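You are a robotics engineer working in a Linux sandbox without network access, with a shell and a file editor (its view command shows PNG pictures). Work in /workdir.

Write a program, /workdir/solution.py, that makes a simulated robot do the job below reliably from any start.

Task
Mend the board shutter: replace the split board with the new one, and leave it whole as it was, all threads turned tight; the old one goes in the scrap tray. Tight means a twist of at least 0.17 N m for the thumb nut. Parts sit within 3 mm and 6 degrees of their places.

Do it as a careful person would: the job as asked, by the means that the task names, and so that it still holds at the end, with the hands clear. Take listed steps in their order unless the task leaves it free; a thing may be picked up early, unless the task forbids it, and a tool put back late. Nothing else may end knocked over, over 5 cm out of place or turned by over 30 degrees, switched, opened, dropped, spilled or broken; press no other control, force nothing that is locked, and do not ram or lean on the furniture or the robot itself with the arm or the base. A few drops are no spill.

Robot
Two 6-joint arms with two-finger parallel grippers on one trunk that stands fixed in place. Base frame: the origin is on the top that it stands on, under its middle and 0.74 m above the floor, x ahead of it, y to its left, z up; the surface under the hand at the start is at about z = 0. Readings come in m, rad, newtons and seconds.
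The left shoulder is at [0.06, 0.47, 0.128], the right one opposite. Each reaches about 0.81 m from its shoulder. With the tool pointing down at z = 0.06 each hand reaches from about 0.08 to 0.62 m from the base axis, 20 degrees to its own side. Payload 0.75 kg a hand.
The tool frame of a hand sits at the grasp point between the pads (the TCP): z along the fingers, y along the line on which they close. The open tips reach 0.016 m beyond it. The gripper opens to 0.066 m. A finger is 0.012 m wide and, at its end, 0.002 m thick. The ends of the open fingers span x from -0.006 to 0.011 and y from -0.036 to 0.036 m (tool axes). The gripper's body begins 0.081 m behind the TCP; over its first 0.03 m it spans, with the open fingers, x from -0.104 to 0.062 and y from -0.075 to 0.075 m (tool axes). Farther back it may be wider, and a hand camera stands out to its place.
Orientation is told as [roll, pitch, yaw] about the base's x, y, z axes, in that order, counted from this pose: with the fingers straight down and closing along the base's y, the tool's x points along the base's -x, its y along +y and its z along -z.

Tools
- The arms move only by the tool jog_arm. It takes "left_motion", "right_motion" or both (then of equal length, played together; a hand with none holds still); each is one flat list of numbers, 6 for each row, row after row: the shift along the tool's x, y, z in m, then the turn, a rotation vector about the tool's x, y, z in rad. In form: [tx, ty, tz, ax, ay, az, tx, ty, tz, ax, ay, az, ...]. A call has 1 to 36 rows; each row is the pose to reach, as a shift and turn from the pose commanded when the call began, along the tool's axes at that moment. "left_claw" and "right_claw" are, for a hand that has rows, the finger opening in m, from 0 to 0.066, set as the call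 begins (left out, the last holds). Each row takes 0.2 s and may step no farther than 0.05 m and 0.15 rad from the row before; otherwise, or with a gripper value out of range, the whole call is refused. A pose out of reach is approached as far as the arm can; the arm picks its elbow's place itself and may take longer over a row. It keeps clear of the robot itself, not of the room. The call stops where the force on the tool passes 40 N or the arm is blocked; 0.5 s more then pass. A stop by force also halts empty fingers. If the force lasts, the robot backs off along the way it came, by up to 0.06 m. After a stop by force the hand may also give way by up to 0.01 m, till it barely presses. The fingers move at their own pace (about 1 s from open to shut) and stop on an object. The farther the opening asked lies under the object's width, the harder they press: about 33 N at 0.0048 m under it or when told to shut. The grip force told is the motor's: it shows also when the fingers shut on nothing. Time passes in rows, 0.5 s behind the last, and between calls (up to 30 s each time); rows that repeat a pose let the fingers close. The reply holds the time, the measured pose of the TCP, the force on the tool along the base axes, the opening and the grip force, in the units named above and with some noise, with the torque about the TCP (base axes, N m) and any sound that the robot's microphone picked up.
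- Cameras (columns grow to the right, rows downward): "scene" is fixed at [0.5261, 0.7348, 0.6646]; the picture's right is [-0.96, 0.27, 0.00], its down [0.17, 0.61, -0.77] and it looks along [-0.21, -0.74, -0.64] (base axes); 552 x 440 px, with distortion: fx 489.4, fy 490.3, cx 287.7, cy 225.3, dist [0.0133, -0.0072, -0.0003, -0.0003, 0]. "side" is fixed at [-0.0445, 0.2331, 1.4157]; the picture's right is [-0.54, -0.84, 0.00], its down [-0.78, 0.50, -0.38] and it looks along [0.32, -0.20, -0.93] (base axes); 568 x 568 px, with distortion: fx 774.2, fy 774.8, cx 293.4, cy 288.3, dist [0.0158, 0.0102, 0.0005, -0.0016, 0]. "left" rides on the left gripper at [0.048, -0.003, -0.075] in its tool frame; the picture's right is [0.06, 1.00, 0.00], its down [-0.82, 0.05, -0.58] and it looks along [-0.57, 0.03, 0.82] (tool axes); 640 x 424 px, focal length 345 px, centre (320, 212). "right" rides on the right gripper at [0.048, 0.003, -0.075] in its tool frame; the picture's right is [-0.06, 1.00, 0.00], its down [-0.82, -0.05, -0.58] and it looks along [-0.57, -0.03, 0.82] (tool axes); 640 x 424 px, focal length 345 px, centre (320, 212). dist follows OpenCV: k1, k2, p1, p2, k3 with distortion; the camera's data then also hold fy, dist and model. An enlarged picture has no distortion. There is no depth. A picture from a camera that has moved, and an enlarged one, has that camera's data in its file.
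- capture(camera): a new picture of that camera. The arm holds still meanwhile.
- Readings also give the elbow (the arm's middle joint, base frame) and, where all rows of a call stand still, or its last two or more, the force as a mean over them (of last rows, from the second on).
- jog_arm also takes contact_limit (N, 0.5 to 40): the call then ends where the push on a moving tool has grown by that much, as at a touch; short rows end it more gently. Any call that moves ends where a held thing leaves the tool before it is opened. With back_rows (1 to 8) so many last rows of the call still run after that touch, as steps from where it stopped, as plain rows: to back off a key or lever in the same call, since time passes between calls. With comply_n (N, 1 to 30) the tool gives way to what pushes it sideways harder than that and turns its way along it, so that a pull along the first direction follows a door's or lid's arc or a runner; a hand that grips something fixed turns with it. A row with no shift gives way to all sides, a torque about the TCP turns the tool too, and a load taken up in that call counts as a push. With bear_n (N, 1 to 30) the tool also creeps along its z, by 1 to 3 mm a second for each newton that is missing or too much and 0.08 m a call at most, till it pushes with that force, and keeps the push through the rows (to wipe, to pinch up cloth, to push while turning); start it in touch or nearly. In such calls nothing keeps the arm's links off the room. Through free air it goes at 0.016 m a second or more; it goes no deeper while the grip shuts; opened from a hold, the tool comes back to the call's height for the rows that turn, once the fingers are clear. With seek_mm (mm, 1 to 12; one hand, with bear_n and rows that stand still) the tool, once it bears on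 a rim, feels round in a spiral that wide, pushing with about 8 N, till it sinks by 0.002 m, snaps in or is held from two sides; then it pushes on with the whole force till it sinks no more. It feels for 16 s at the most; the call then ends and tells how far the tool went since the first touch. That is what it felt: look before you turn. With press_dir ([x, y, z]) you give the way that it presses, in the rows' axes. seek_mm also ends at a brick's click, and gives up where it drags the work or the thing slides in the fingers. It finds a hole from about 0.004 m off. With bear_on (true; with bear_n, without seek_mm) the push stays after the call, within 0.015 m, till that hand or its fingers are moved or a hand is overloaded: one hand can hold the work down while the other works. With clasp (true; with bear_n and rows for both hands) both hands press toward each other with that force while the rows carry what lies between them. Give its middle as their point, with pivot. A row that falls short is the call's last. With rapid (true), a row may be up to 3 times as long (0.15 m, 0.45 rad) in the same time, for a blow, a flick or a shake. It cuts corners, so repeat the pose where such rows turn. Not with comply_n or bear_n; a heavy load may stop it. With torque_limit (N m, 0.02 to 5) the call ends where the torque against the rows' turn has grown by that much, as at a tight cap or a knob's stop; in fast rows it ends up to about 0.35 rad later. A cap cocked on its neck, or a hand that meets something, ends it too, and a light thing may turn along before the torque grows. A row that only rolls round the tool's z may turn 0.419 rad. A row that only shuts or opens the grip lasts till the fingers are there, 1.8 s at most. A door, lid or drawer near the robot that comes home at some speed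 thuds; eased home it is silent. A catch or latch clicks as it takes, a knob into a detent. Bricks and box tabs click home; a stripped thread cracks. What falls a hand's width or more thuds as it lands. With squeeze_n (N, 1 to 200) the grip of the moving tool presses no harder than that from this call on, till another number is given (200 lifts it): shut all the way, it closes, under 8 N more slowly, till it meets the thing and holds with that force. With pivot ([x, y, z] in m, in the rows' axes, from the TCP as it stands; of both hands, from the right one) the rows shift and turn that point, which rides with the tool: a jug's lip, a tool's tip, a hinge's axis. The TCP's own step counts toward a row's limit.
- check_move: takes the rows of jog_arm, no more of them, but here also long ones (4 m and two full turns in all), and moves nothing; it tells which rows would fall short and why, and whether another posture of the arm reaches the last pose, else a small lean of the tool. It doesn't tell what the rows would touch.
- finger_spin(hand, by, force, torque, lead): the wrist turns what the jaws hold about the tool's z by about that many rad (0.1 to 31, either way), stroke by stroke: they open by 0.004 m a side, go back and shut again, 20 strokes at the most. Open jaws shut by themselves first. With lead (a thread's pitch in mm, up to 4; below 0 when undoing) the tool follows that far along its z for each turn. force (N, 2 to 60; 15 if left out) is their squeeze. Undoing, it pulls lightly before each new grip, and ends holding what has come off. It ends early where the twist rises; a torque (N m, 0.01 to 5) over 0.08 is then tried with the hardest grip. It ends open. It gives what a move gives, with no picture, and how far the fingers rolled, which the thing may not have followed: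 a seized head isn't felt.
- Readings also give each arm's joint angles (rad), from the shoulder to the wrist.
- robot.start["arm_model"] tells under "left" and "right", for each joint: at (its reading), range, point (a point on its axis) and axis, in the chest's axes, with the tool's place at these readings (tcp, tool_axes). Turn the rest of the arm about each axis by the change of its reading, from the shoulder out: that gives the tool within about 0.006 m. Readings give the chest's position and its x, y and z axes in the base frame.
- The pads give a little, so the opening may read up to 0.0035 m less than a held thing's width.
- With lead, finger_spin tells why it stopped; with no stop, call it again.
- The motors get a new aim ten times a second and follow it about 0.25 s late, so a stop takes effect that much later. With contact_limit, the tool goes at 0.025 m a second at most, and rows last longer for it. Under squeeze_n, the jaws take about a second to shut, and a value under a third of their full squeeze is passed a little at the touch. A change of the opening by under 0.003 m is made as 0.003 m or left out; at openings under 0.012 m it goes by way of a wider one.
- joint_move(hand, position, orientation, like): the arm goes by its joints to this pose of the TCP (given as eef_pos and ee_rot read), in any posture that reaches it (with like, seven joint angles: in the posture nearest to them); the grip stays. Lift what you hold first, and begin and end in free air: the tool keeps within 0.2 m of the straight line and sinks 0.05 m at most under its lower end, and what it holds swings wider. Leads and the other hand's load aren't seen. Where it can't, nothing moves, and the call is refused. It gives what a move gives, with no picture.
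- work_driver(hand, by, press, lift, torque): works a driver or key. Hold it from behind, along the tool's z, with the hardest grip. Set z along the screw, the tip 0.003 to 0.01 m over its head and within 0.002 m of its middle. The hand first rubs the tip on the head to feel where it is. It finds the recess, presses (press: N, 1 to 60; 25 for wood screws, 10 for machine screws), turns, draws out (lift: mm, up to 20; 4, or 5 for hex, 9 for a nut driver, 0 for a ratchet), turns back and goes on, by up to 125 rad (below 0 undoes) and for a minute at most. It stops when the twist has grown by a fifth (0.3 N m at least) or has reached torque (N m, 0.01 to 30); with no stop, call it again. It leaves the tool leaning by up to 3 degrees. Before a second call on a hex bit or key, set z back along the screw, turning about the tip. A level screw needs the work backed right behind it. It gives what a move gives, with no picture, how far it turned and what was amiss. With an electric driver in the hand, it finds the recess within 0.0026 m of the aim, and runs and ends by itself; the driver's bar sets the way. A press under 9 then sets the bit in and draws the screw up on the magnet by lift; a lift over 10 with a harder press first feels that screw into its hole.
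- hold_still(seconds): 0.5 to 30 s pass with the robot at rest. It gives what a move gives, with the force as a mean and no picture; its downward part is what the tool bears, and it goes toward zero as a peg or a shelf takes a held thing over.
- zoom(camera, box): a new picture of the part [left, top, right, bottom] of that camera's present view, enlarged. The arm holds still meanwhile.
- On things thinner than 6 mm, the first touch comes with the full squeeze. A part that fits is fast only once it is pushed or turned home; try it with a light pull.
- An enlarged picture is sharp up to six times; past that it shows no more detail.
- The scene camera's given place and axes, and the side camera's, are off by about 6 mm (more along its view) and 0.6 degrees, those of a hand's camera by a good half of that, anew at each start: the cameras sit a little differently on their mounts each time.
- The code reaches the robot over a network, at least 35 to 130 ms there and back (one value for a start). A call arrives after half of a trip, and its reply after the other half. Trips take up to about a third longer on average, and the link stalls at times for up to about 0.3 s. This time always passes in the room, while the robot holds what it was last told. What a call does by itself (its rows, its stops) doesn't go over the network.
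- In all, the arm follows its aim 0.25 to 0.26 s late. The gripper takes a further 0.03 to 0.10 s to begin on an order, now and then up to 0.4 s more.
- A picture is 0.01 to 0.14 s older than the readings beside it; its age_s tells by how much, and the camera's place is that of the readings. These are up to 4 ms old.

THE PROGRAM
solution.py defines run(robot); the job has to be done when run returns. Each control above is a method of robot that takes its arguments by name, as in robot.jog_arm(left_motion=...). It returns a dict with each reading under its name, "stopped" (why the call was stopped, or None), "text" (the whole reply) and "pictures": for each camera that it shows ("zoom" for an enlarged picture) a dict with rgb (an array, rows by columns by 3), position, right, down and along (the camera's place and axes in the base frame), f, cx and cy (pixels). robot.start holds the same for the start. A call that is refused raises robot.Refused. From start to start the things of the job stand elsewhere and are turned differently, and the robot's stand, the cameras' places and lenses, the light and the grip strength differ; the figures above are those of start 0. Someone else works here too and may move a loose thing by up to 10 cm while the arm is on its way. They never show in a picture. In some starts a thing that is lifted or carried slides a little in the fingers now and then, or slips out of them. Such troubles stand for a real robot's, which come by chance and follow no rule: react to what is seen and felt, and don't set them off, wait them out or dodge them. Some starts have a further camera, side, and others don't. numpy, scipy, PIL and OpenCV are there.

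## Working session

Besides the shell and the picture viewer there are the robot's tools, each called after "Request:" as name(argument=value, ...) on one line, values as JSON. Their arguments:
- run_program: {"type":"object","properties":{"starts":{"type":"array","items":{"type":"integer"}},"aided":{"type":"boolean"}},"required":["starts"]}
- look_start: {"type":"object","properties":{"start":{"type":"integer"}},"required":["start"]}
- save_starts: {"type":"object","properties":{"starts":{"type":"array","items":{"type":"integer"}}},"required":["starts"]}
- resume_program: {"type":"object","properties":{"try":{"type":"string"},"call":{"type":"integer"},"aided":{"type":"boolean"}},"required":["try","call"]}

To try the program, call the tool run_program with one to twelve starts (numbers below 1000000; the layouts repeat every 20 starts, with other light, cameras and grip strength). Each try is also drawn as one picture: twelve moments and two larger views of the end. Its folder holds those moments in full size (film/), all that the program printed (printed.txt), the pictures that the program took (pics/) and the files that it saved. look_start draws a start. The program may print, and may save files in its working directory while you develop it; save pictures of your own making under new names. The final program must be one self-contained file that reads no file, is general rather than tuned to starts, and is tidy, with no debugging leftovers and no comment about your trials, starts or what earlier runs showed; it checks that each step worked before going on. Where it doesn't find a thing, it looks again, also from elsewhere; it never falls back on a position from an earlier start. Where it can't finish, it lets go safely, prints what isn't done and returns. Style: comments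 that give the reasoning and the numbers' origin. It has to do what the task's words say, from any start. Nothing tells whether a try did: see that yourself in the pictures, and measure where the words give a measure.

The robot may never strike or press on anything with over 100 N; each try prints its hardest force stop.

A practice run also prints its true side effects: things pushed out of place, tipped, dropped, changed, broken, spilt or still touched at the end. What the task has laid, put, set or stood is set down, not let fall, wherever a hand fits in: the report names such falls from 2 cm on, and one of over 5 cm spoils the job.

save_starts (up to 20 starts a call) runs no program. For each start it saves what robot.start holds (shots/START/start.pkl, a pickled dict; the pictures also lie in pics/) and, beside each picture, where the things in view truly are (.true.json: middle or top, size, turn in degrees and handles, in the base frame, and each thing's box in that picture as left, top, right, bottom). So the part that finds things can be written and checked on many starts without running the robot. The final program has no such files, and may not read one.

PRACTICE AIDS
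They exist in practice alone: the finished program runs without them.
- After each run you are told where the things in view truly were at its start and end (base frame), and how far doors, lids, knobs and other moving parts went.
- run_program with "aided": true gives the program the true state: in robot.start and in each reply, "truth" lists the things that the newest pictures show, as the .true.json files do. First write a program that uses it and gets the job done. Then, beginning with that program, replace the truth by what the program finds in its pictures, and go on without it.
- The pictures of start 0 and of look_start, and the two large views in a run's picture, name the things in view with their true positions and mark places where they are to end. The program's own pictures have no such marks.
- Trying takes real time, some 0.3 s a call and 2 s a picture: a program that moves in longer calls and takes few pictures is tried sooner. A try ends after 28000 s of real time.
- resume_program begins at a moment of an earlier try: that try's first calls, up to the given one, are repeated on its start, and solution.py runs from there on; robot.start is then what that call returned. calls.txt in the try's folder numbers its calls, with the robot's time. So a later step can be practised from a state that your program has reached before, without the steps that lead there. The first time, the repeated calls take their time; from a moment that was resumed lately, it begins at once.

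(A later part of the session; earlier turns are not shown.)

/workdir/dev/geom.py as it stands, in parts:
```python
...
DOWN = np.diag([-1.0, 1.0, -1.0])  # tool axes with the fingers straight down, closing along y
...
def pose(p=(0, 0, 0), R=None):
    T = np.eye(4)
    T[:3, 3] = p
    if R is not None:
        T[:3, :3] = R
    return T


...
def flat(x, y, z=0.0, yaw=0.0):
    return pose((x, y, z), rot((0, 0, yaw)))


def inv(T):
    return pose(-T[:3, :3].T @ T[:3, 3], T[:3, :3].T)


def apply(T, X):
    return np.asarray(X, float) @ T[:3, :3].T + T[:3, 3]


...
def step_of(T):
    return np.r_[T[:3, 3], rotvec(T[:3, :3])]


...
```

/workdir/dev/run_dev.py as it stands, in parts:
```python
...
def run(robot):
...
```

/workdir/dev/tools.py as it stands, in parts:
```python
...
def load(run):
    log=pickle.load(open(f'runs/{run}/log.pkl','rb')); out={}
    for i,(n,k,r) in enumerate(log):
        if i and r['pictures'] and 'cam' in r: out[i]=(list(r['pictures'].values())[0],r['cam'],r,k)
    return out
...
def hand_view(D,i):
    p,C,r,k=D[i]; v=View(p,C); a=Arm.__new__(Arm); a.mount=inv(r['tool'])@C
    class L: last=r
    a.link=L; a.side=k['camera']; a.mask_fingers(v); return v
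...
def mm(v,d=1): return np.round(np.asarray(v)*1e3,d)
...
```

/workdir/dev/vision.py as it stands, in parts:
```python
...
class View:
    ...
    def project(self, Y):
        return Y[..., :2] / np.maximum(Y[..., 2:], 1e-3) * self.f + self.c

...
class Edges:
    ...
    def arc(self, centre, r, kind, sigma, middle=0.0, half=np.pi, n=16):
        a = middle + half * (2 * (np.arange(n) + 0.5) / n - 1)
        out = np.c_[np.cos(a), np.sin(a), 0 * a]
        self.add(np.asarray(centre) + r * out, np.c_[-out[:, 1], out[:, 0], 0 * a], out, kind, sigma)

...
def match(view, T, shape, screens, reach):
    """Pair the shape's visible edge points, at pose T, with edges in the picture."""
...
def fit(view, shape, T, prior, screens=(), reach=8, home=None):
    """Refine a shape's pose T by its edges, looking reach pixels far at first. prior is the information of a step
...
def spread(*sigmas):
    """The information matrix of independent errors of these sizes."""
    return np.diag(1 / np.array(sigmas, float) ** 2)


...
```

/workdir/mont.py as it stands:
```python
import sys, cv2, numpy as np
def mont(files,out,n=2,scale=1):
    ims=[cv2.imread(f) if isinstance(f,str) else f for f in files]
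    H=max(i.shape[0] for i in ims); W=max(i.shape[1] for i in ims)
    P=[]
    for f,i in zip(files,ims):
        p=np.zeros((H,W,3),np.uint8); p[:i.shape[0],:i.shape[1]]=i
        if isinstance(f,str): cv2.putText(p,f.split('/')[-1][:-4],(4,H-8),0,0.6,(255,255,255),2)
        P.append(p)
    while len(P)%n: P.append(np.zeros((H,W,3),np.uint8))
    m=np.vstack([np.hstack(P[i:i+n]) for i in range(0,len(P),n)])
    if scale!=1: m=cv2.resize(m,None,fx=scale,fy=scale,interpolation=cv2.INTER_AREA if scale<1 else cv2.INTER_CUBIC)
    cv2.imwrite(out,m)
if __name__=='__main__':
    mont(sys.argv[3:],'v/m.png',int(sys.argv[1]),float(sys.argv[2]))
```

View /workdir/runs/012_start1/film.png

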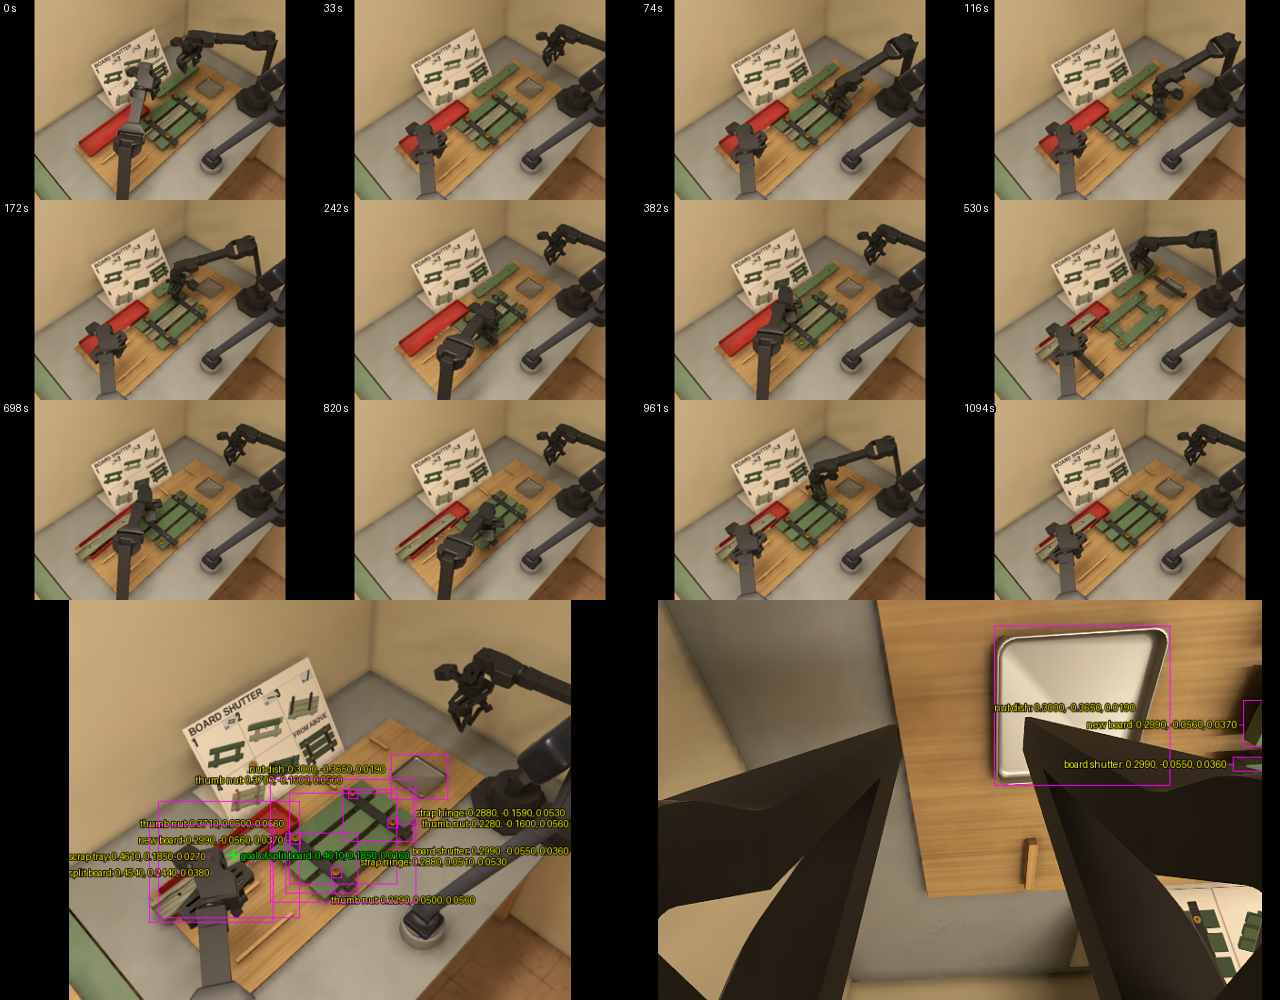

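```bash
cd /workdir; awk '/===== 5/{f=1} f' runs/012_start1/out.txt | grep -v "  fix" | cut -c1-200 | head -150
```

```text
182 t422 ===== 5 take off the left strap cpu 10
184 t424   confirm left strap 0.86 77 change [ 0.4 -0.   0.2  0.5  6.8 -0.4] at [  0.4 105.   44.2   0.5   6.8  -0.4]
187 t430 at left strap [-1.   0.2  0.1 -1.9 -0.6 -1.1] [-0.4  0.7  0.1]
189 t434 lifted left strap by 30.2 [-32.5 106.1  75.8] 0.0294 33.2 [ 0.1 -1.7 -3.2]
190 t434   hold left strap 0.83 76 change [ 0.2  0.1  0.5  1.2 14.8  3.7] hold [ 31.1  -0.1 -12.6  -1.2  14.8  -3.7] gap 0.0294
191 t438 carried left strap [ -1.6 322.3  54.8] 0.0294 [74. 74. 74. 74. 74. 74. 74. 57. 53. 53. 53. 53. 53.]
192 t438   hold left strap 0.94 83 change [-0.  -0.   0.2  0.1 -1.8 -0.1] hold [ 31.1  -0.1 -12.7  -1.2  13.   -3.6] gap 0.0294
192 t438   confirm strap rests 1.00 70 change [ 1.2 -0.   0.3 -4.8 -6.1 -4.9] at [  1.3 324.9  13.5  -1.3  -0.7  -3.7]
195 t442 hover [ 0.4  0.4 -0.2] [ 1.   6.3 -0.3]
196 t444 down [-0.9 -0.3 -0.2  2.   4.4 -0.4] short 7.3 [-3.5  3.6 12.6]
199 t448   confirm left strap 1.00 92 change [ 0.2  0.1  0.2  1.6  2.6 -0.5] at [  2.4 324.7  21.8  -0.5   7.   -3.8]
199 t448 ===== 6 take off the right strap cpu 10
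202 t454   confirm right strap 0.91 79 change [ 0.2  0.2  0.2  1.3  5.2 -1.3] at [   0.2 -104.8   44.2    1.3    5.2   -1.3]
205 t459 at right strap [ 0.1 -0.1  0.7  2.   1.   0.1] [-1.2 -0.4 -0.8]
207 t463 lifted right strap by 30.6 [ -34.1 -108.1   79. ] 0.0294 33.5 [-0.7  0.2 -4. ]
208 t463   hold right strap 0.99 84 change [ 0.3  0.  -0.1 -1.   6.9  0.9] hold [ 32.6  -0.  -11.4   1.    6.9  -0.9] gap 0.0294
209 t467 carried right strap [  20.8 -305.9   55.6] 0.0294 [75. 75. 75. 75. 75. 75. 75. 57. 54. 54. 54. 54.]
210 t467   hold right strap 0.99 84 change [ 0.  -0.  -0.1 -0.7  0.5 -0.4] hold [ 32.6  -0.  -11.4   1.7   7.4  -0.5] gap 0.0294
210 t467   confirm nut dish 0.84 26 change [ 0.9  0.8 -1.5 -0.4 -1.4  1.7] at [  -0.3 -310.4   12.8   -1.    -3.1   -0.7]
212 t471 hover [-0.  -0.4  0.2] [ 0.6 -0.3 -1.2]
213 t472 down [ 0.8 -0.7  3.   3.9  9.7 -0.8] short 3.5 [-3.2 -1.   4.4]
214 t473 down [ 0.5 -0.6  3.4  8.  18.7 -0.8] short 7.1 [-5.9 -2.5 16.6]
217 t477   confirm right strap 0.92 85 change [ 0.6 -0.1  1.1  3.9 -8.7 -0. ] at [  21.2 -312.    25.4   -4.1   10.    -1.7]
217 t477 ===== 7 put the split board in the tray cpu 11
220 t485   confirm split board 0.97 108 change [-0.1 -0.5  0.7 -0.3 -1.1 -1.5] at [-0.1 -0.5 30.7 -0.3 -1.1 -1.5]
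226 t494 at split board [0.4 0.8 1.8 2.  3.7 0.7] [-0.5  2.3 -0.5]
228 t498 lifted split board by 25.3 [-1.  25.6 65.6] 0.0542 33.2 [ 2.8 -4.  -1.2]
229 t498   hold split board 0.94 80 change [ 0.2  0.1 -0.6 -0.4  1.6 -1. ] hold [  -25.2     0.1   -16.8    -0.9     1.6 -1569.8] gap 0.0542
230 t504 carried split board [170.  291.2  55.3] 0.0542 [75. 75. 75. 75. 75. 75. 74. 74. 74. 74. 74. 74. 74. 74. 74. 74. 56. 53. 53.]
231 t504   hold split board 0.66 56 change [ 0.1  0.   0.  -0.3 -0.9 -0.4] hold [  -25.3     0.1   -16.9     0.      1.1 -1569.4] gap 0.0542
231 t504   hold split board 0.65 55 change [ 0.2  0.   0.  -0.2 -1.2 -0.4] hold [  -25.3     0.1   -16.9     0.2     0.9 -1569.4] gap 0.0542
231 t504   confirm scrap tray 0.46 43 change [-0.3 -0.   2.5  4.2  0.4 -1.1] at [171.4 293.3  11.7   1.7   7.4  -3.1]
238 t514 hover [-1.8  0.1 -2.2] [-0.5  2.8 -0.1]
239 t516 down [ 0.2  1.2 -0.8  3.1  3.4  0.1] short 11.1 [ 5.8 -3.8 31.6]
242 t519   confirm split board 0.00 0 change [0. 0. 0. 0. 0. 0.] at [170.5 293.1  14.1  -3.5  -3.1  -2.1]
242 t519 NOT CONFIRMED split board
242 t519 ===== 8 fit the new board cpu 12
245 t530   confirm new board 0.99 110 change [ 2.1  0.4 -1.4  0.4  7.   2.4] at [ 172.  -221.3   24.7    0.1    1.3   -1.9]
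249 t536 at new board [-0.2 -0.3 -0.9  0.9 -1.3 -2.3] [-1.4 -0.7 -0.4]
251 t540 lifted new board by 12.3 [ 169.8 -247.6   49.3] 0.0544 32.7 [-1.  -0.9 -2.5]
252 t540   hold new board 0.93 84 change [ 0.9 -0.   0.2  0.5  6.4  3.3] hold [ -26.4    0.1  -19.     4.6    5.4 1567.5] gap 0.0544
253 t545 carried new board [ 1.8 -1.5 74.7] 0.0544 [45. 56. 75. 75. 75. 75. 75. 75. 75. 75. 75. 75. 75. 75. 75.]
254 t545   hold new board 0.81 70 change [ 0.  -0.1  0.1  0.5 -1.1  0.4] hold [ -26.4    0.   -19.1    3.4    4.9 1567. ] gap 0.0544
258 t550 hover [ 0.2  0.2 -1. ] [-3.6  0.8 -1.5]
259 t552 PRESSED new board 0 [-0.1 -0.  -5.1 -6.9  3.9 -1.9] [ 0.4 -0.3 -0.7]
260 t554 seated new board [-0.4  0.2  0.7  1.7  0.7 -2.7] [ 0.7 -0.4  4.4]
263 t558   confirm new board 1.00 110 change [-0.2 -0.4  0.2 -0.6  0.3  2.3] at [-0.5 -0.2 30.9  1.1  1.  -0.5]
263 t558 ===== 9 fit the right strap cpu 13
265 t563   confirm right strap 0.91 80 change [-0.3 -0.7 -0.7  0.9 -2.3 -1.3] at [  20.9 -312.7   24.7   -3.2    7.8   -3.1]
267 t567 at right strap [ 0.8  0.4  0.1  0.6  2.6 -2.5] [ 0.4  0.2 -1. ]
269 t571 lifted right strap by 16.6 [ -15.2 -313.7   51.1] 0.0294 33.2 [ 0.7  0.6 -3.1]
270 t571   hold right strap 0.99 84 change [ 0.2 -0.   1.   0.3  1.3  3.5] hold [ 32.7  -0.2 -12.9  -0.3   1.3  -3.5] gap 0.0294
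271 t575 carried right strap [   2.1 -107.8   73.9] 0.0294 [41. 41. 41. 41. 59. 75. 75. 75. 75. 75. 75. 75.]
272 t575   hold right strap 0.94 82 change [-0.   0.  -0.1  0.7  0.6  0.3] hold [ 32.7  -0.1 -12.9  -1.1   1.9  -3.8] gap 0.0294
278 t583 hover [ 0.  -0.2 -0.4] [-0.7 -1.7  1.6]
279 t584 PRESSED right strap 0 [-0.5 -0.4 -3.8 -6.2  4.1 -1.4] [-1.  -1.9 -2.2]
280 t586 seated right strap [ 0.3  1.5  0.2  5.9 -1.1 -0.2] [ 1.9  0.3 -0.6]
283 t590   confirm right strap 0.99 88 change [ 0.1 -0.8 -0.2 -3.4  6.8  1.2] at [   0.4 -104.3   44.     2.5    5.7    1. ]
283 t590 ===== 10 fit the left strap cpu 14
286 t597   confirm left strap 1.00 90 change [-0.4  0.9  0.1 -1.2 -0.7  2.2] at [  2.  325.6  21.9  -1.6   6.3  -1.6]
288 t601 at left strap [ 1.   0.6  0.1 -0.9 -0.2 -1.8] [0.3 0.1 0.2]
290 t605 lifted left strap by 31.1 [-31.7 326.6  62.1] 0.0294 33.0 [ 1.  -0.2 -3.4]
291 t605   hold left strap 0.76 80 change [-0.1 -0.1  0.5 -0.4 -2.8  3.8] hold [ 33.3  -0.2 -12.4   0.4  -2.8  -3.8] gap 0.0294
292 t609 carried left strap [ -1.2 108.4  72.9] 0.0294 [53. 53. 53. 53. 53. 59. 74. 74. 74. 74. 74. 74. 74.]
293 t609   hold left strap 0.98 86 change [-0.   0.1 -0.3 -0.8  5.5  1. ] hold [ 33.3  -0.1 -12.2   1.1   2.8  -4.8] gap 0.0294
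300 t618 hover [-0.2  0.7 -0.4] [3.5 4.3 3.1]
301 t620 PRESSED left strap 0 [ 0.3 -0.3  0.2 -2.2  1.5  1.1] [-0.6  0.  -1. ]
303 t621   hold left strap 0.97 85 change [-0.   0.2  0.4 -0.9 -3.1  1.8] hold [ 33.3  -0.  -12.5   2.   -0.4  -6.6] gap 0.0294
306 t625 hover [0.3 0.1 0.7] [-1.4 -2.6  3.4]
307 t627 PRESSED left strap 1 [ 0.5 -0.6 -0.8 -1.3 -1.5  3.7] [-0.8  3.4  1. ]
309 t629   hold left strap 0.94 84 change [-0.   0.   0.1  0.4 -0.5  0.1] hold [ 33.3  -0.  -12.6   1.5  -0.9  -6.7] gap 0.0294
316 t638 hover [-0.7  0.3  0. ] [-1.2  0.3  1.8]
317 t639 PRESSED left strap 2 [-0.8  1.3 -3.6  8.3  2.8 -0.9] [-0.8  2.5 -2.9]
318 t641 seated left strap [-0.7  1.1  0.1  0.1 -1.2 -0.9] [-1.3  1.9 -3.1]
321 t645   confirm left strap 1.00 88 change [ 0.7 -0.5 -0.1 -2.2  7.4  2.8] at [ -0.  105.6  44.   -2.    6.3   2. ]
321 t645 ===== 11 fit the far left nut cpu 15
323 t648   confirm far left nut 1.00 48 change [-0.2  0.1 -0.2 -0.8 -3.3  0. ] at [ 70.8 147.5  44.7  -3.9  -8.7   0. ]
328 t655 at far left nut [-0.   0.8  0.3 -1.6  1.5  2.2] [-3.4  3.8 -0.2]
330 t659 lifted far left nut by 18.1 [ 71.3 147.5  75.1] 0.0223 32.8 [ 1.9 -1.7 -0.8]
331 t659   hold far left nut 0.76 26 change [ -1.    0.1   0.2   0.1 -18.3   0. ] hold [  1.    0.1 -19.5  -0.1 -18.3  -0. ] gap 0.0223
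332 t661 carried far left nut [ 68.8 105.7  77.2] 0.0223 [72. 72. 72. 72.]
333 t661   hold far left nut 0.88 30 change [-0.5  0.2  1.5 -0.1 14.4 -0.1] hold [  1.4   0.2 -21.    0.   -3.9   0. ] gap 0.0223
334 t661   hold far left nut 0.68 26 change [  0.2  -0.2  -0.5  -0.9 -14.9   0.1] hold [  1.3   0.  -20.5   0.9 -18.8  -0.1] gap 0.0223
334 t661   hold far left nut 0.71 27 change [  0.2  -0.2  -0.6  -1.  -18.1   0.1] hold [  1.3   0.  -20.3   1.  -22.   -0.1] gap 0.0223
339 t668 hover [0.4 0.3 0.1] [ 3.1 -0.3 -2.5]
340 t670 PRESSED far left nut 0 [ 0.5 -0.4  1.5 -1.9 -1.5 -2.1] [-1.1  3.9 -0.7]
342 t672   hold far left nut 0.85 29 change [-0.4  0.2  1.1  0.1 21.8 -0.1] hold [  1.5   0.2 -21.4   0.9  -0.2   0. ] gap 0.0223
343 t672   hold far left nut 0.56 22 change [  0.4  -0.2  -0.9  -0.8 -19.7   0.1] hold [  1.4   0.  -20.5   1.8 -19.9  -0.1] gap 0.0223
343 t672   hold far left nut 0.66 25 change [  0.6  -0.1  -1.3  -0.6 -19.4   0.1] hold [  1.1   0.1 -20.1   1.5 -19.6  -0.1] gap 0.0223
350 t681 hover [1.  1.  1.2] [ 0.9 -3.5  1.7]
351 t683 PRESSED far left nut 1 [ 1.   0.5  0.5 -0.9 -2.3  2. ] [-0.5  0.4 -0.1]
353 t684   hold far left nut 0.85 29 change [-0.2  0.   0.3  0.1  1.7 -0. ] hold [  1.7   0.2 -21.7   0.8   1.5   0. ] gap 0.0223
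354 t684   hold far left nut 0.56 22 change [  0.4  -0.1  -0.8  -0.7 -21.2   0. ] hold [  1.6   0.2 -20.9   1.6 -19.8  -0. ] gap 0.0223
354 t684   hold far left nut 0.71 27 change [  0.7  -0.2  -1.5  -0.6 -23.3   0.1] hold [  1.3   0.1 -20.2   1.4 -21.9  -0.1] gap 0.0223
360 t693 hover [-0.2 -0.3 -0.8] [ 1.7  4.6 -3.1]
361 t694 PRESSED far left nut 2 [ 0.  -0.7 -3.   2.   4.7  1. ] [-0.6  0.5 -0.3]
362 t698   started [-0.3 -0.1  5.2] 0.0223 [ 1.1 -2.8 -1.6]
367 t710   stroke turned 9.16 [ 0.9  0.  18.8] 0.0223 0.05 [-0.3  0.4  0.2]
371 t721   stroke turned 14.65 [ 2.3 -0.9 21.3] 0.0223 0.08 [ 1.8 -2.8 -0.4]
375 t732   stroke turned 20.13 [ 1.1 -0.6 20.1] 0.0223 0.06 [1.  0.4 0.6]
378 t742   stroke turned 25.61 [ 0.8  0.2 21. ] 0.0223 0.06 [0.4 2.  0.5]
380 t751   stroke turned 31.09 [ 1.2 -0.4 21.9] 0.0223 0.07 [ 0.5 -0.9  0.2]
384 t762   stroke turned 36.60 [ 0.4  0.7 20.3] 0.0223 0.11 [-1.4  2.4  0.1]
388 t772    ! jog_arm stopped in row 13 (left hand): the torque grew by the amount asked; the commanded pose is now the measured one
388 t772   stroke turned 37.77 [ 0.1 -0.6 20.8] 0.0223 -0.22 [-0.9  2.1  0.5]
391 t776 tight far left nut 
 [[-1548 -1503 -1449]
 [   32    37    33]
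 [  280   290   350]
 [  223   223   223]
 [    8     8     8]]
395 t780   confirm far left nut 1.00 48 change [-0.1 -0.1  1.2 -0.5 -4.2 -0. ] at [ 70.9 104.9  49.2  -0.5  -4.2  -0. ]
395 t780 ===== 12 fit the near left nut cpu 17
397 t783   confirm near left nut 0.98 47 change [-0.   0.   0.5  0.6 -3.8 -0. ] at [-71.4 148.5  45.9   1.4  -6.9   0. ]
400 t788 at near left nut [-0.1 -0.6 -0.1  1.7 -0.4  1.3] [-0.4  0.7  0.4]
402 t792 lifted near left nut by 17.0 [-70.9 148.9  77.9] 0.0223 33.0 [ 0.5 -1.9 -1.4]
403 t792   hold near left nut 1.00 35 change [ -0.7   0.    0.5  -0.1 -14.7   0. ] hold [  0.3   0.  -20.1   0.1 -14.7  -0. ] gap 0.0223
404 t794 carried near left nut [-68.6 108.2  75.4] 0.0223 [72. 72. 72. 72.]
405 t794   hold near left nut 1.00 35 change [-0.1  0.   0.1 -0.2 -6.6 -0. ] hold [  0.4   0.  -20.2   0.3 -21.3  -0. ] gap 0.0223
406 t794   hold near left nut 0.74 28 change [ 0.2  0.1 -0.1  0.3 -4.  -0. ] hold [  0.3   0.1 -20.1   0.  -25.3  -0. ] gap 0.0223
413 t803 hover [-0.2 -0.5 -0.2] [ 1.8  0.9 -1.1]
414 t805 PRESSED near left nut 0 [-0.6  0.6 -4.3  9.5  4.1 -5.1] [-1.4  0.2  4.1]
415 t809   started [-0.5  0.1  6.7] 0.0223 [-0.3  0.3  1.5]
420 t820   stroke turned 9.40 [ 2.  -0.7 20.9] 0.0223 0.06 [ 0.4 -1.6  1.3]
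424 t832   stroke turned 14.88 [ 1.3 -0.3 19.4] 0.0223 0.08 [ 0.6 -0.3  0.2]
428 t843   stroke turned 20.36 [ 0.7 -0.5 20.3] 0.0223 0.07 [-0.1 -3.   0.4]
430 t852   stroke turned 25.83 [ 0.6  0.1 20.6] 0.0223 0.07 [ 1.  -2.7 -0.1]
432 t861   stroke turned 31.30 [-0.   0.3 21.5] 0.0223 0.07 [ 0.   0.3 -0.6]
437 t874   stroke turned 36.80 [ 0.9 -0.5 20.9] 0.0223 0.06 [-0.7  0.4  0.5]
441 t883    ! jog_arm stopped in row 11 (left hand): the torque grew by the amount asked; the commanded pose is now the measured one
441 t883   stroke turned 37.72 [ 0.3 -0.4 20.7] 0.0223 -0.3 [0.  0.9 0.3]
443 t885 tight near left nut 
 [[-1796 -1751]
 [   33    38]
 [  250   340]
 [  223   223]
 [    2     2]]
447 t890   confirm near left nut 1.00 48 change [-0.2  0.   1.1 -0.6 -4.4  0. ] at [-71.2 105.   49.1  -0.6  -4.4   0. ]
447 t890 ===== 13 fit the far right nut cpu 18
450 t897   confirm far right nut 0.98 47 change [-0.2  0.4 -0.4  1.5 -4.7 -0. ] at [  70.  -148.1   45.3    4.    -5.8   -0. ]
454 t904 at far right nut [ 0.7  0.6  0.4  3.4  1.3 -1.6] [-1.   0.  -0.5]
456 t907 lifted far right nut by 17.5 [  68.5 -148.1   77.2] 0.0223 32.8 [ 0.1  1.1 -2. ]
457 t907   hold far right nut 1.00 34 change [-0.4 -0.1  0.9  0.2 -1.2  0. ] hold [  1.5  -0.1 -20.   -0.2  -1.2  -0. ] gap 0.0223
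458 t909 carried far right nut [  72.2 -107.2   75.9] 0.0223 [72. 72. 72. 72.]
459 t909   hold far right nut 1.00 34 change [ -0.1  -0.1   0.1  -0.2 -15.    0.1] hold [  1.7  -0.2 -20.1  -0.1 -16.2  -0.1] gap 0.0223
460 t909   hold far right nut 0.69 27 change [ 0.3  0.1 -0.3  0.7 -8.4 -0. ] hold [  1.5  -0.1 -19.8  -0.8 -24.6  -0.1] gap 0.0223
460 t909   hold far right nut 0.74 29 change [-0.2  0.1  0.2 -0.2 42.1 -0. ] hold [  1.6  -0.1 -20.4   0.1  25.9  -0.1] gap 0.0223
461 t911 hover [-0.3 -0.3 -0.5] [-2.   2.9 -0.7]
462 t913 PRESSED far right nut 0 [ -0.1  -0.3  -5.2 -10.6  10.   -0.5] [-3.1 -4.   3.6]
463 t915   started [-0.3  0.3  6.4] 0.0223 [1.  0.4 3.9]
```

```bash
cd /workdir; awk '/===== 13/{f=1} f' runs/012_start1/out.txt | grep -v "  fix\|stroke" | cut -c1-200 | tail -42; cd runs/012_start1; ls ov_*close*; python3 ../../mont.py 2 1 2>/dev/null; cd ../..; python3 mont.py 2 1.2 $(ls runs/012_start1/ov_*close* | sed -n '1p;4p;5p;6p')
```

```text
447 t890 ===== 13 fit the far right nut cpu 18
450 t897   confirm far right nut 0.98 47 change [-0.2  0.4 -0.4  1.5 -4.7 -0. ] at [  70.  -148.1   45.3    4.    -5.8   -0. ]
454 t904 at far right nut [ 0.7  0.6  0.4  3.4  1.3 -1.6] [-1.   0.  -0.5]
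456 t907 lifted far right nut by 17.5 [  68.5 -148.1   77.2] 0.0223 32.8 [ 0.1  1.1 -2. ]
457 t907   hold far right nut 1.00 34 change [-0.4 -0.1  0.9  0.2 -1.2  0. ] hold [  1.5  -0.1 -20.   -0.2  -1.2  -0. ] gap 0.0223
458 t909 carried far right nut [  72.2 -107.2   75.9] 0.0223 [72. 72. 72. 72.]
459 t909   hold far right nut 1.00 34 change [ -0.1  -0.1   0.1  -0.2 -15.    0.1] hold [  1.7  -0.2 -20.1  -0.1 -16.2  -0.1] gap 0.0223
460 t909   hold far right nut 0.69 27 change [ 0.3  0.1 -0.3  0.7 -8.4 -0. ] hold [  1.5  -0.1 -19.8  -0.8 -24.6  -0.1] gap 0.0223
460 t909   hold far right nut 0.74 29 change [-0.2  0.1  0.2 -0.2 42.1 -0. ] hold [  1.6  -0.1 -20.4   0.1  25.9  -0.1] gap 0.0223
461 t911 hover [-0.3 -0.3 -0.5] [-2.   2.9 -0.7]
462 t913 PRESSED far right nut 0 [ -0.1  -0.3  -5.2 -10.6  10.   -0.5] [-3.1 -4.   3.6]
463 t915   started [-0.3  0.3  6.4] 0.0223 [1.  0.4 3.9]
483 t979    ! jog_arm stopped in row 13 (right hand): the torque grew by the amount asked; the commanded pose is now the measured one
487 t984 tight far right nut 
 [[ 87 138 190 234]
 [ 28  27  25  31]
 [190 250 310 350]
 [223 223 223 223]
 [  5   9   9   9]]
491 t988   confirm far right nut 0.92 44 change [-0.1 -0.5  0.8 -0.5 -1.9 -0. ] at [  70.9 -105.5   48.8   -0.5   -1.9   -0. ]
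491 t988 ===== 14 fit the near right nut cpu 20
493 t991   confirm near right nut 1.00 48 change [-0.2 -0.4  1.2  0.8 -4.4  0. ] at [ -71.5 -149.7   45.    -1.1    0.4    0. ]
498 t998 at near right nut [ 0.1  1.3 -0.2 -1.5 -0.  -0.1] [ 0.2  0.7 -0.2]
500 t1002 lifted near right nut by 17.7 [ -71.8 -149.1   79.9] 0.0223 33.4 [ 0.2  0.6 -1. ]
501 t1002   hold near right nut 1.00 34 change [ -0.   -0.    0.6  -0.1 -11.8  -0. ] hold [  0.1  -0.  -20.1   0.1 -11.8   0. ] gap 0.0223
502 t1004 carried near right nut [ -71.2 -106.7   74.1] 0.0223 [72. 72. 72. 72.]
503 t1004   hold near right nut 1.00 35 change [ 0.   0.   0.   0.1 -8.   0. ] hold [  0.2  -0.  -20.1   0.  -19.8   0. ] gap 0.0223
504 t1004   hold near right nut 0.69 24 change [ 0.2  0.1  0.1  0.2 -1.9  0. ] hold [  0.1   0.  -20.2  -0.1 -21.7  -0. ] gap 0.0223
504 t1004   hold near right nut 0.77 30 change [-0.5 -0.1  0.8 -0.5 47.4 -0. ] hold [  0.3  -0.1 -21.    0.5  27.6   0. ] gap 0.0223
511 t1014 hover [0.4 0.5 0.2] [ 4.5  0.1 -2.6]
512 t1016 PRESSED near right nut 0 [ -0.2  -0.4  -4.3 -11.2   5.3  -4.4] [-0.5 -2.2  0.9]
513 t1017   started [ 0.3 -0.8  6.1] 0.0223 [ 0.3 -0.8  1.1]
534 t1082    ! jog_arm stopped in row 14 (right hand): the torque grew by the amount asked; the commanded pose is now the measured one
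536 t1084 tight near right nut 
 [[449 489]
 [ 23  33]
 [260 320]
 [223 223]
 [  4   4]]
540 t1088   confirm near right nut 0.98 47 change [-0.1 -0.1  1.2 -3.7 -1.8  0. ] at [ -71.1 -105.1   49.2   -3.7   -1.8    0. ]
ov_334_close.jpg
ov_343_close.jpg
ov_354_close.jpg
ov_406_close.jpg
ov_460_close.jpg
ov_504_close.jpg
```

View /workdir/v/m.png

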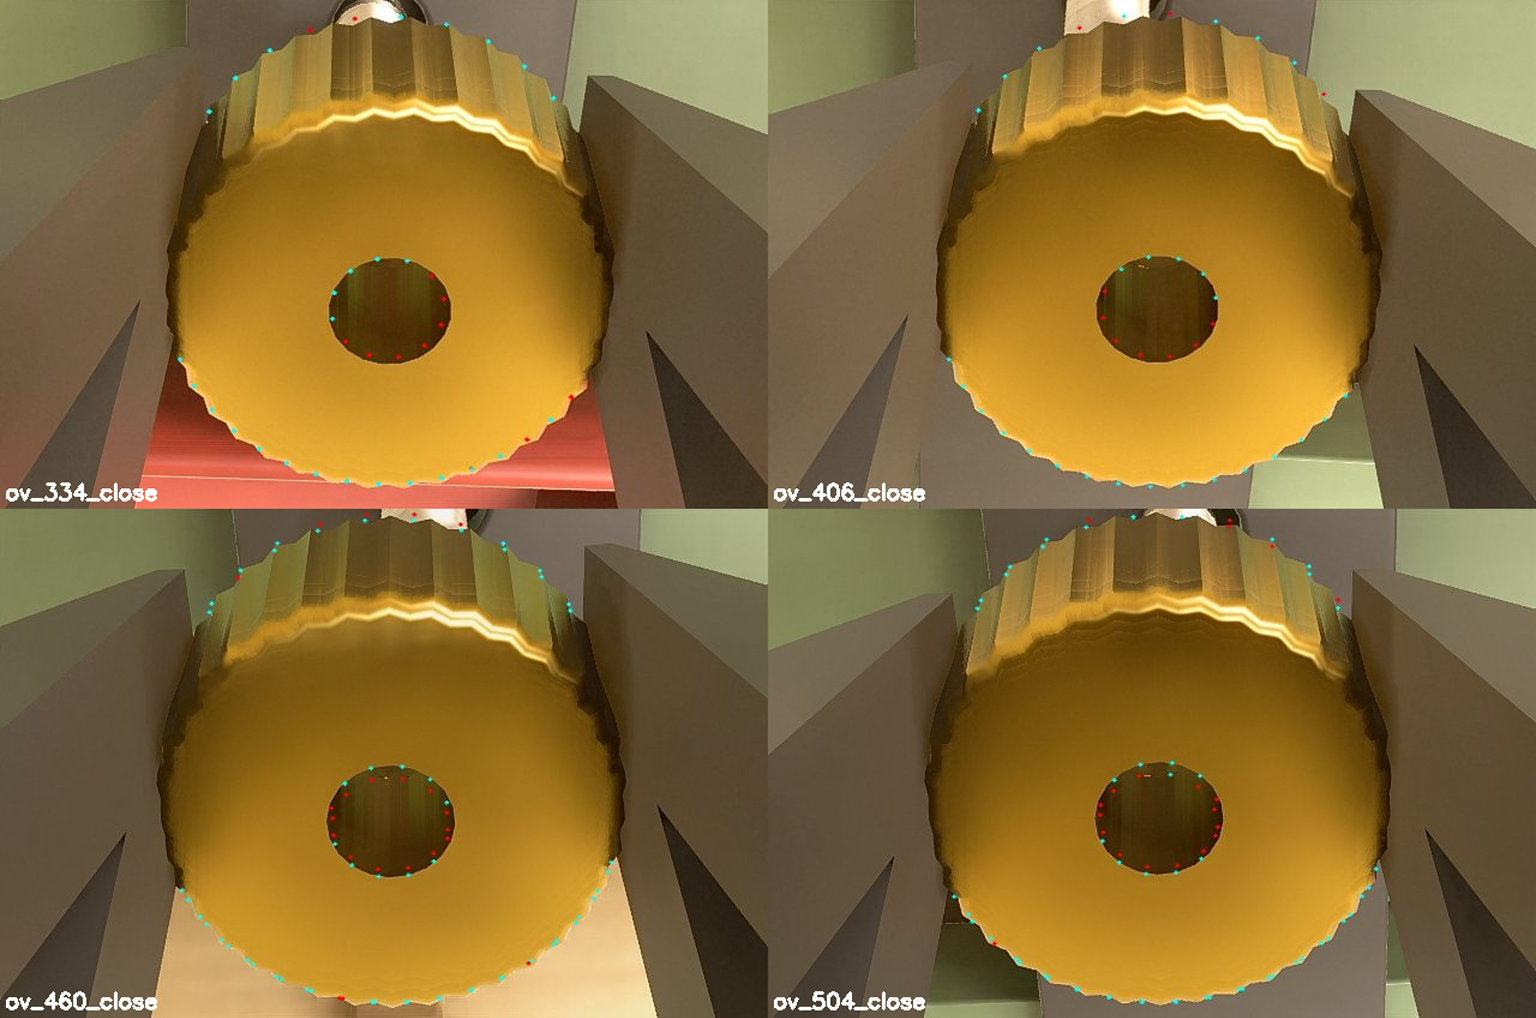

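```bash
cd /workdir; cat >> dev/tools.py <<'E'
import glob
def load2(run):
    """call number -> (picture, camera pose, reply, args) for the hand pictures of a run"""
    log=pickle.load(open(f'runs/{run}/log.pkl','rb')); out={}
    files=sorted(f for f in glob.glob(f'runs/{run}/pics/*.png') if not f.split('/')[-1].startswith('000'))
    k=0
    for i,(n,a,r) in enumerate(log):
        for c,p in r['pictures'].items():
            f=files[k]; k+=1
            assert c in f,(c,f)
            if 'cam' in r: out[i+1]=(Lazy(p,f),r['cam'],r,a)
    return out,log
class Lazy(dict):
    def __init__(s,p,f): dict.__init__(s,p); s.f=f
    def __missing__(s,k): return cv2.imread(s.f)[:,:,::-1]
E
cat > /tmp/a.py <<'E'
from dev.tools import *
from dev.shapes import *
import re
class N(Nut):
    def __init__(s,rt=.0122,rb=.0122,zb=.004,bore=.0034,zt=.0153): s.p=(rt,rb,zb,bore,zt)
    def outline(self, edges, eye, f):
        rt,rb,zb,bore,zt=self.p
        toward = np.arctan2(eye[1], eye[0])
        half = np.arccos(min(0.0122 / max(np.hypot(eye[0], eye[1]), 1e-6), 1))
        edges.arc((0, 0, zt), rt, 'gold', 0.00015, toward + np.pi, np.pi - half, 24)
        if half > 0.3: edges.arc((0, 0, zb), rb, 'gold', 0.0004, toward, half, 12)
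        edges.arc((0, 0, self.top), bore, 'dark', 0.00005, n=12)
def resid(v,shape,T,reach):
    X,out,target,normal,found,px,crowd=match(v,T,shape,(),reach)
    Y=apply(inv(v.camera)@T,X); r=((target-v.project(Y))*normal).sum(1)*Y[:,2]/v.f*1e3
    return [np.round(np.median(r[found&(np.abs(X[:,2]-z)<1e-5)]),2) for z in(shape.p[4],shape.p[2],.016)]
for run in('012_start0','012_start1','012_start2','012_start3'):
    D,log=load2(run)
    txt=open(f'runs/{run}/out.txt').read()
    for m in re.finditer(r'^(\d+) t\d+   confirm (\w+ \w+) nut .* at \[(.*)\]',txt,re.M):
        i=int(m[1]); p=np.array(m[3].split(),float)*1e-3
        z=.048 if abs(p[1])<.12 else .044
        v=hand_view(D,i); F=fit(v,N(),flat(p[0],p[1],z),spread(.003,.003,1e-5,1e-4,1e-4,1e-4),(),4)
        G=fit(v,N(),flat(p[0],p[1],z),spread(.003,.003,.005,1e-4,1e-4,1e-4),(),4)
        print(run[-1],i,m[2],mm(F.T[:3,3]),'%.2f'%F.share,*resid(v,N(),F.T,3),'free z',mm(G.T[2,3]-z))
D,log=load2('012_start1')
for i in(334,343,354,406,460,504):
    v=hand_view(D,i); H=D[i][2]['tool']; T=H@pose(R=DOWN)@pose((.001,0,-.0203))
    F=fit(v,N(),T,spread(.003,.003,.003,1e-4,1e-4,1e-4),(),25); print(i,'%.2f'%F.share,mm(step_of(pose(R=DOWN)@inv(H)@F.T),2),*resid(v,N(),F.T,15))
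E
python3 - < /tmp/a.py 2>&1 | cut -c1-120
```

```text
0 16 near right [ -70.7 -104.9   48. ] 0.90 0.13 0.06 -0.1 free z 0.5
0 56 near right [ -71.  -147.3   44. ] 0.98 0.14 0.07 -0.14 free z -0.0
0 58 far right [  71.1 -105.1   48. ] 0.98 0.11 0.02 -0.2 free z 0.5
0 94 far right [  70.4 -147.5   44. ] 0.98 0.11 0.05 -0.13 free z 0.8
0 97 near left [-70.7 104.9  48. ] 1.00 0.1 0.11 -0.13 free z 0.3
0 137 near left [-71.6 147.9  44. ] 0.96 0.06 0.09 -0.16 free z 0.4
0 139 far left [ 71.3 104.8  48. ] 0.94 0.14 0.05 -0.14 free z 0.8
0 185 far left [ 70.4 148.5  44. ] 0.98 0.04 0.02 -0.18 free z 0.2
1 20 near right [ -71.3 -104.2   48. ] 0.90 -0.14 -0.02 -0.06 free z -0.7
1 57 near right [ -71.2 -149.3   44. ] 1.00 -0.18 0.02 -0.13 free z -0.5
1 59 far right [  71.5 -104.8   48. ] 0.98 -0.29 0.04 -0.13 free z -1.1
1 101 far right [  70.7 -148.5   44. ] 0.98 0.08 0.08 -0.1 free z 0.3
1 104 near left [-70.8 104.7  48. ] 1.00 0.16 0.12 -0.13 free z -1.6
1 142 near left [-70.9 148.4  44. ] 0.96 0.1 0.11 -0.13 free z 0.6
1 144 far left [ 71.3 104.9  48. ] 1.00 0.12 0.08 -0.18 free z 0.7
1 182 far left [ 71.4 147.5  44. ] 0.98 0.1 0.09 -0.2 free z 0.8
1 323 far left [ 71.  147.6  44. ] 1.00 0.04 0.03 -0.21 free z 0.1
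1 395 far left [ 71.4 104.9  48. ] 0.98 0.12 0.11 -0.15 free z 0.9
1 397 near left [-70.9 148.4  44. ] 0.94 0.14 0.13 -0.16 free z 0.9
1 447 near left [-70.8 105.1  48. ] 1.00 0.1 0.1 -0.17 free z 0.4
1 450 far right [  70.5 -148.3   44. ] 1.00 0.05 0.04 -0.13 free z -1.0
1 491 far right [  71.2 -105.5   48. ] 0.90 0.09 0.04 -0.13 free z -1.5
1 493 near right [ -71.1 -149.8   44. ] 1.00 0.11 0.1 -0.14 free z -2.0
1 540 near right [ -70.8 -105.2   48. ] 0.96 0.12 0.04 -0.1 free z -1.4
2 15 near right [ -70.7 -105.1   48. ] 0.96 0.14 0.07 -0.17 free z 0.7
2 48 near right [ -71.4 -148.    44. ] 1.00 0.12 0.12 -0.14 free z 1.0
2 50 far right [  71.1 -105.7   48. ] 0.98 0.13 0.0 -0.19 free z 0.5
2 90 far right [  71.  -148.2   44. ] 1.00 0.08 0.02 -0.18 free z 0.5
2 93 near left [-70.8 104.3  48. ] 0.79 0.08 0.01 -0.12 free z -2.2
2 133 near left [-70.6 148.3  44. ] 0.94 0.06 0.14 -0.24 free z -2.9
2 135 far left [ 71.2 104.8  48. ] 0.94 0.14 0.09 -0.18 free z 0.4
2 176 far left [ 69.  149.3  44. ] 0.98 0.04 0.13 -0.26 free z 0.4
3 16 near right [ -70.6 -104.9   48. ] 0.94 0.17 0.1 -0.16 free z 1.1
3 51 near right [ -72.2 -149.1   44. ] 1.00 0.12 0.05 -0.16 free z -1.5
3 53 far right [  71.2 -105.1   48. ] 0.96 0.12 0.06 -0.17 free z -0.5
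3 95 far right [  70.9 -148.4   44. ] 1.00 0.06 0.02 -0.14 free z 0.0
3 98 near left [-70.7 104.9  48. ] 0.94 0.16 0.15 -0.16 free z 1.5
3 136 near left [-71.1 146.6  44. ] 0.94 0.09 0.06 -0.3 free z 0.7
3 138 far left [ 71.5 104.7  48. ] 0.94 0.21 0.11 -0.24 free z 1.3
3 176 far left [ 69.4 148.4  44. ] 0.94 0.14 0.19 -0.25 free z -0.0
334 0.87 [  1.77   0.19 -21.38  -0.     0.     0.  ] 0.12 0.15 -0.02
343 0.84 [  1.79   0.19 -21.41   0.     0.     0.  ] 0.13 0.15 -0.03
354 0.82 [  1.76   0.18 -21.36  -0.     0.    -0.  ] 0.12 0.16 -0.03
406 0.89 [  0.66   0.04 -21.13  -0.    -0.     0.  ] 0.06 -0.01 -0.07
460 0.87 [  1.88  -0.1  -20.77   0.     0.    -0.  ] 0.14 -0.0 -0.02
504 0.87 [  0.49  -0.01 -21.11  -0.    -0.    -0.  ] 0.05 0.03 -0.05
```

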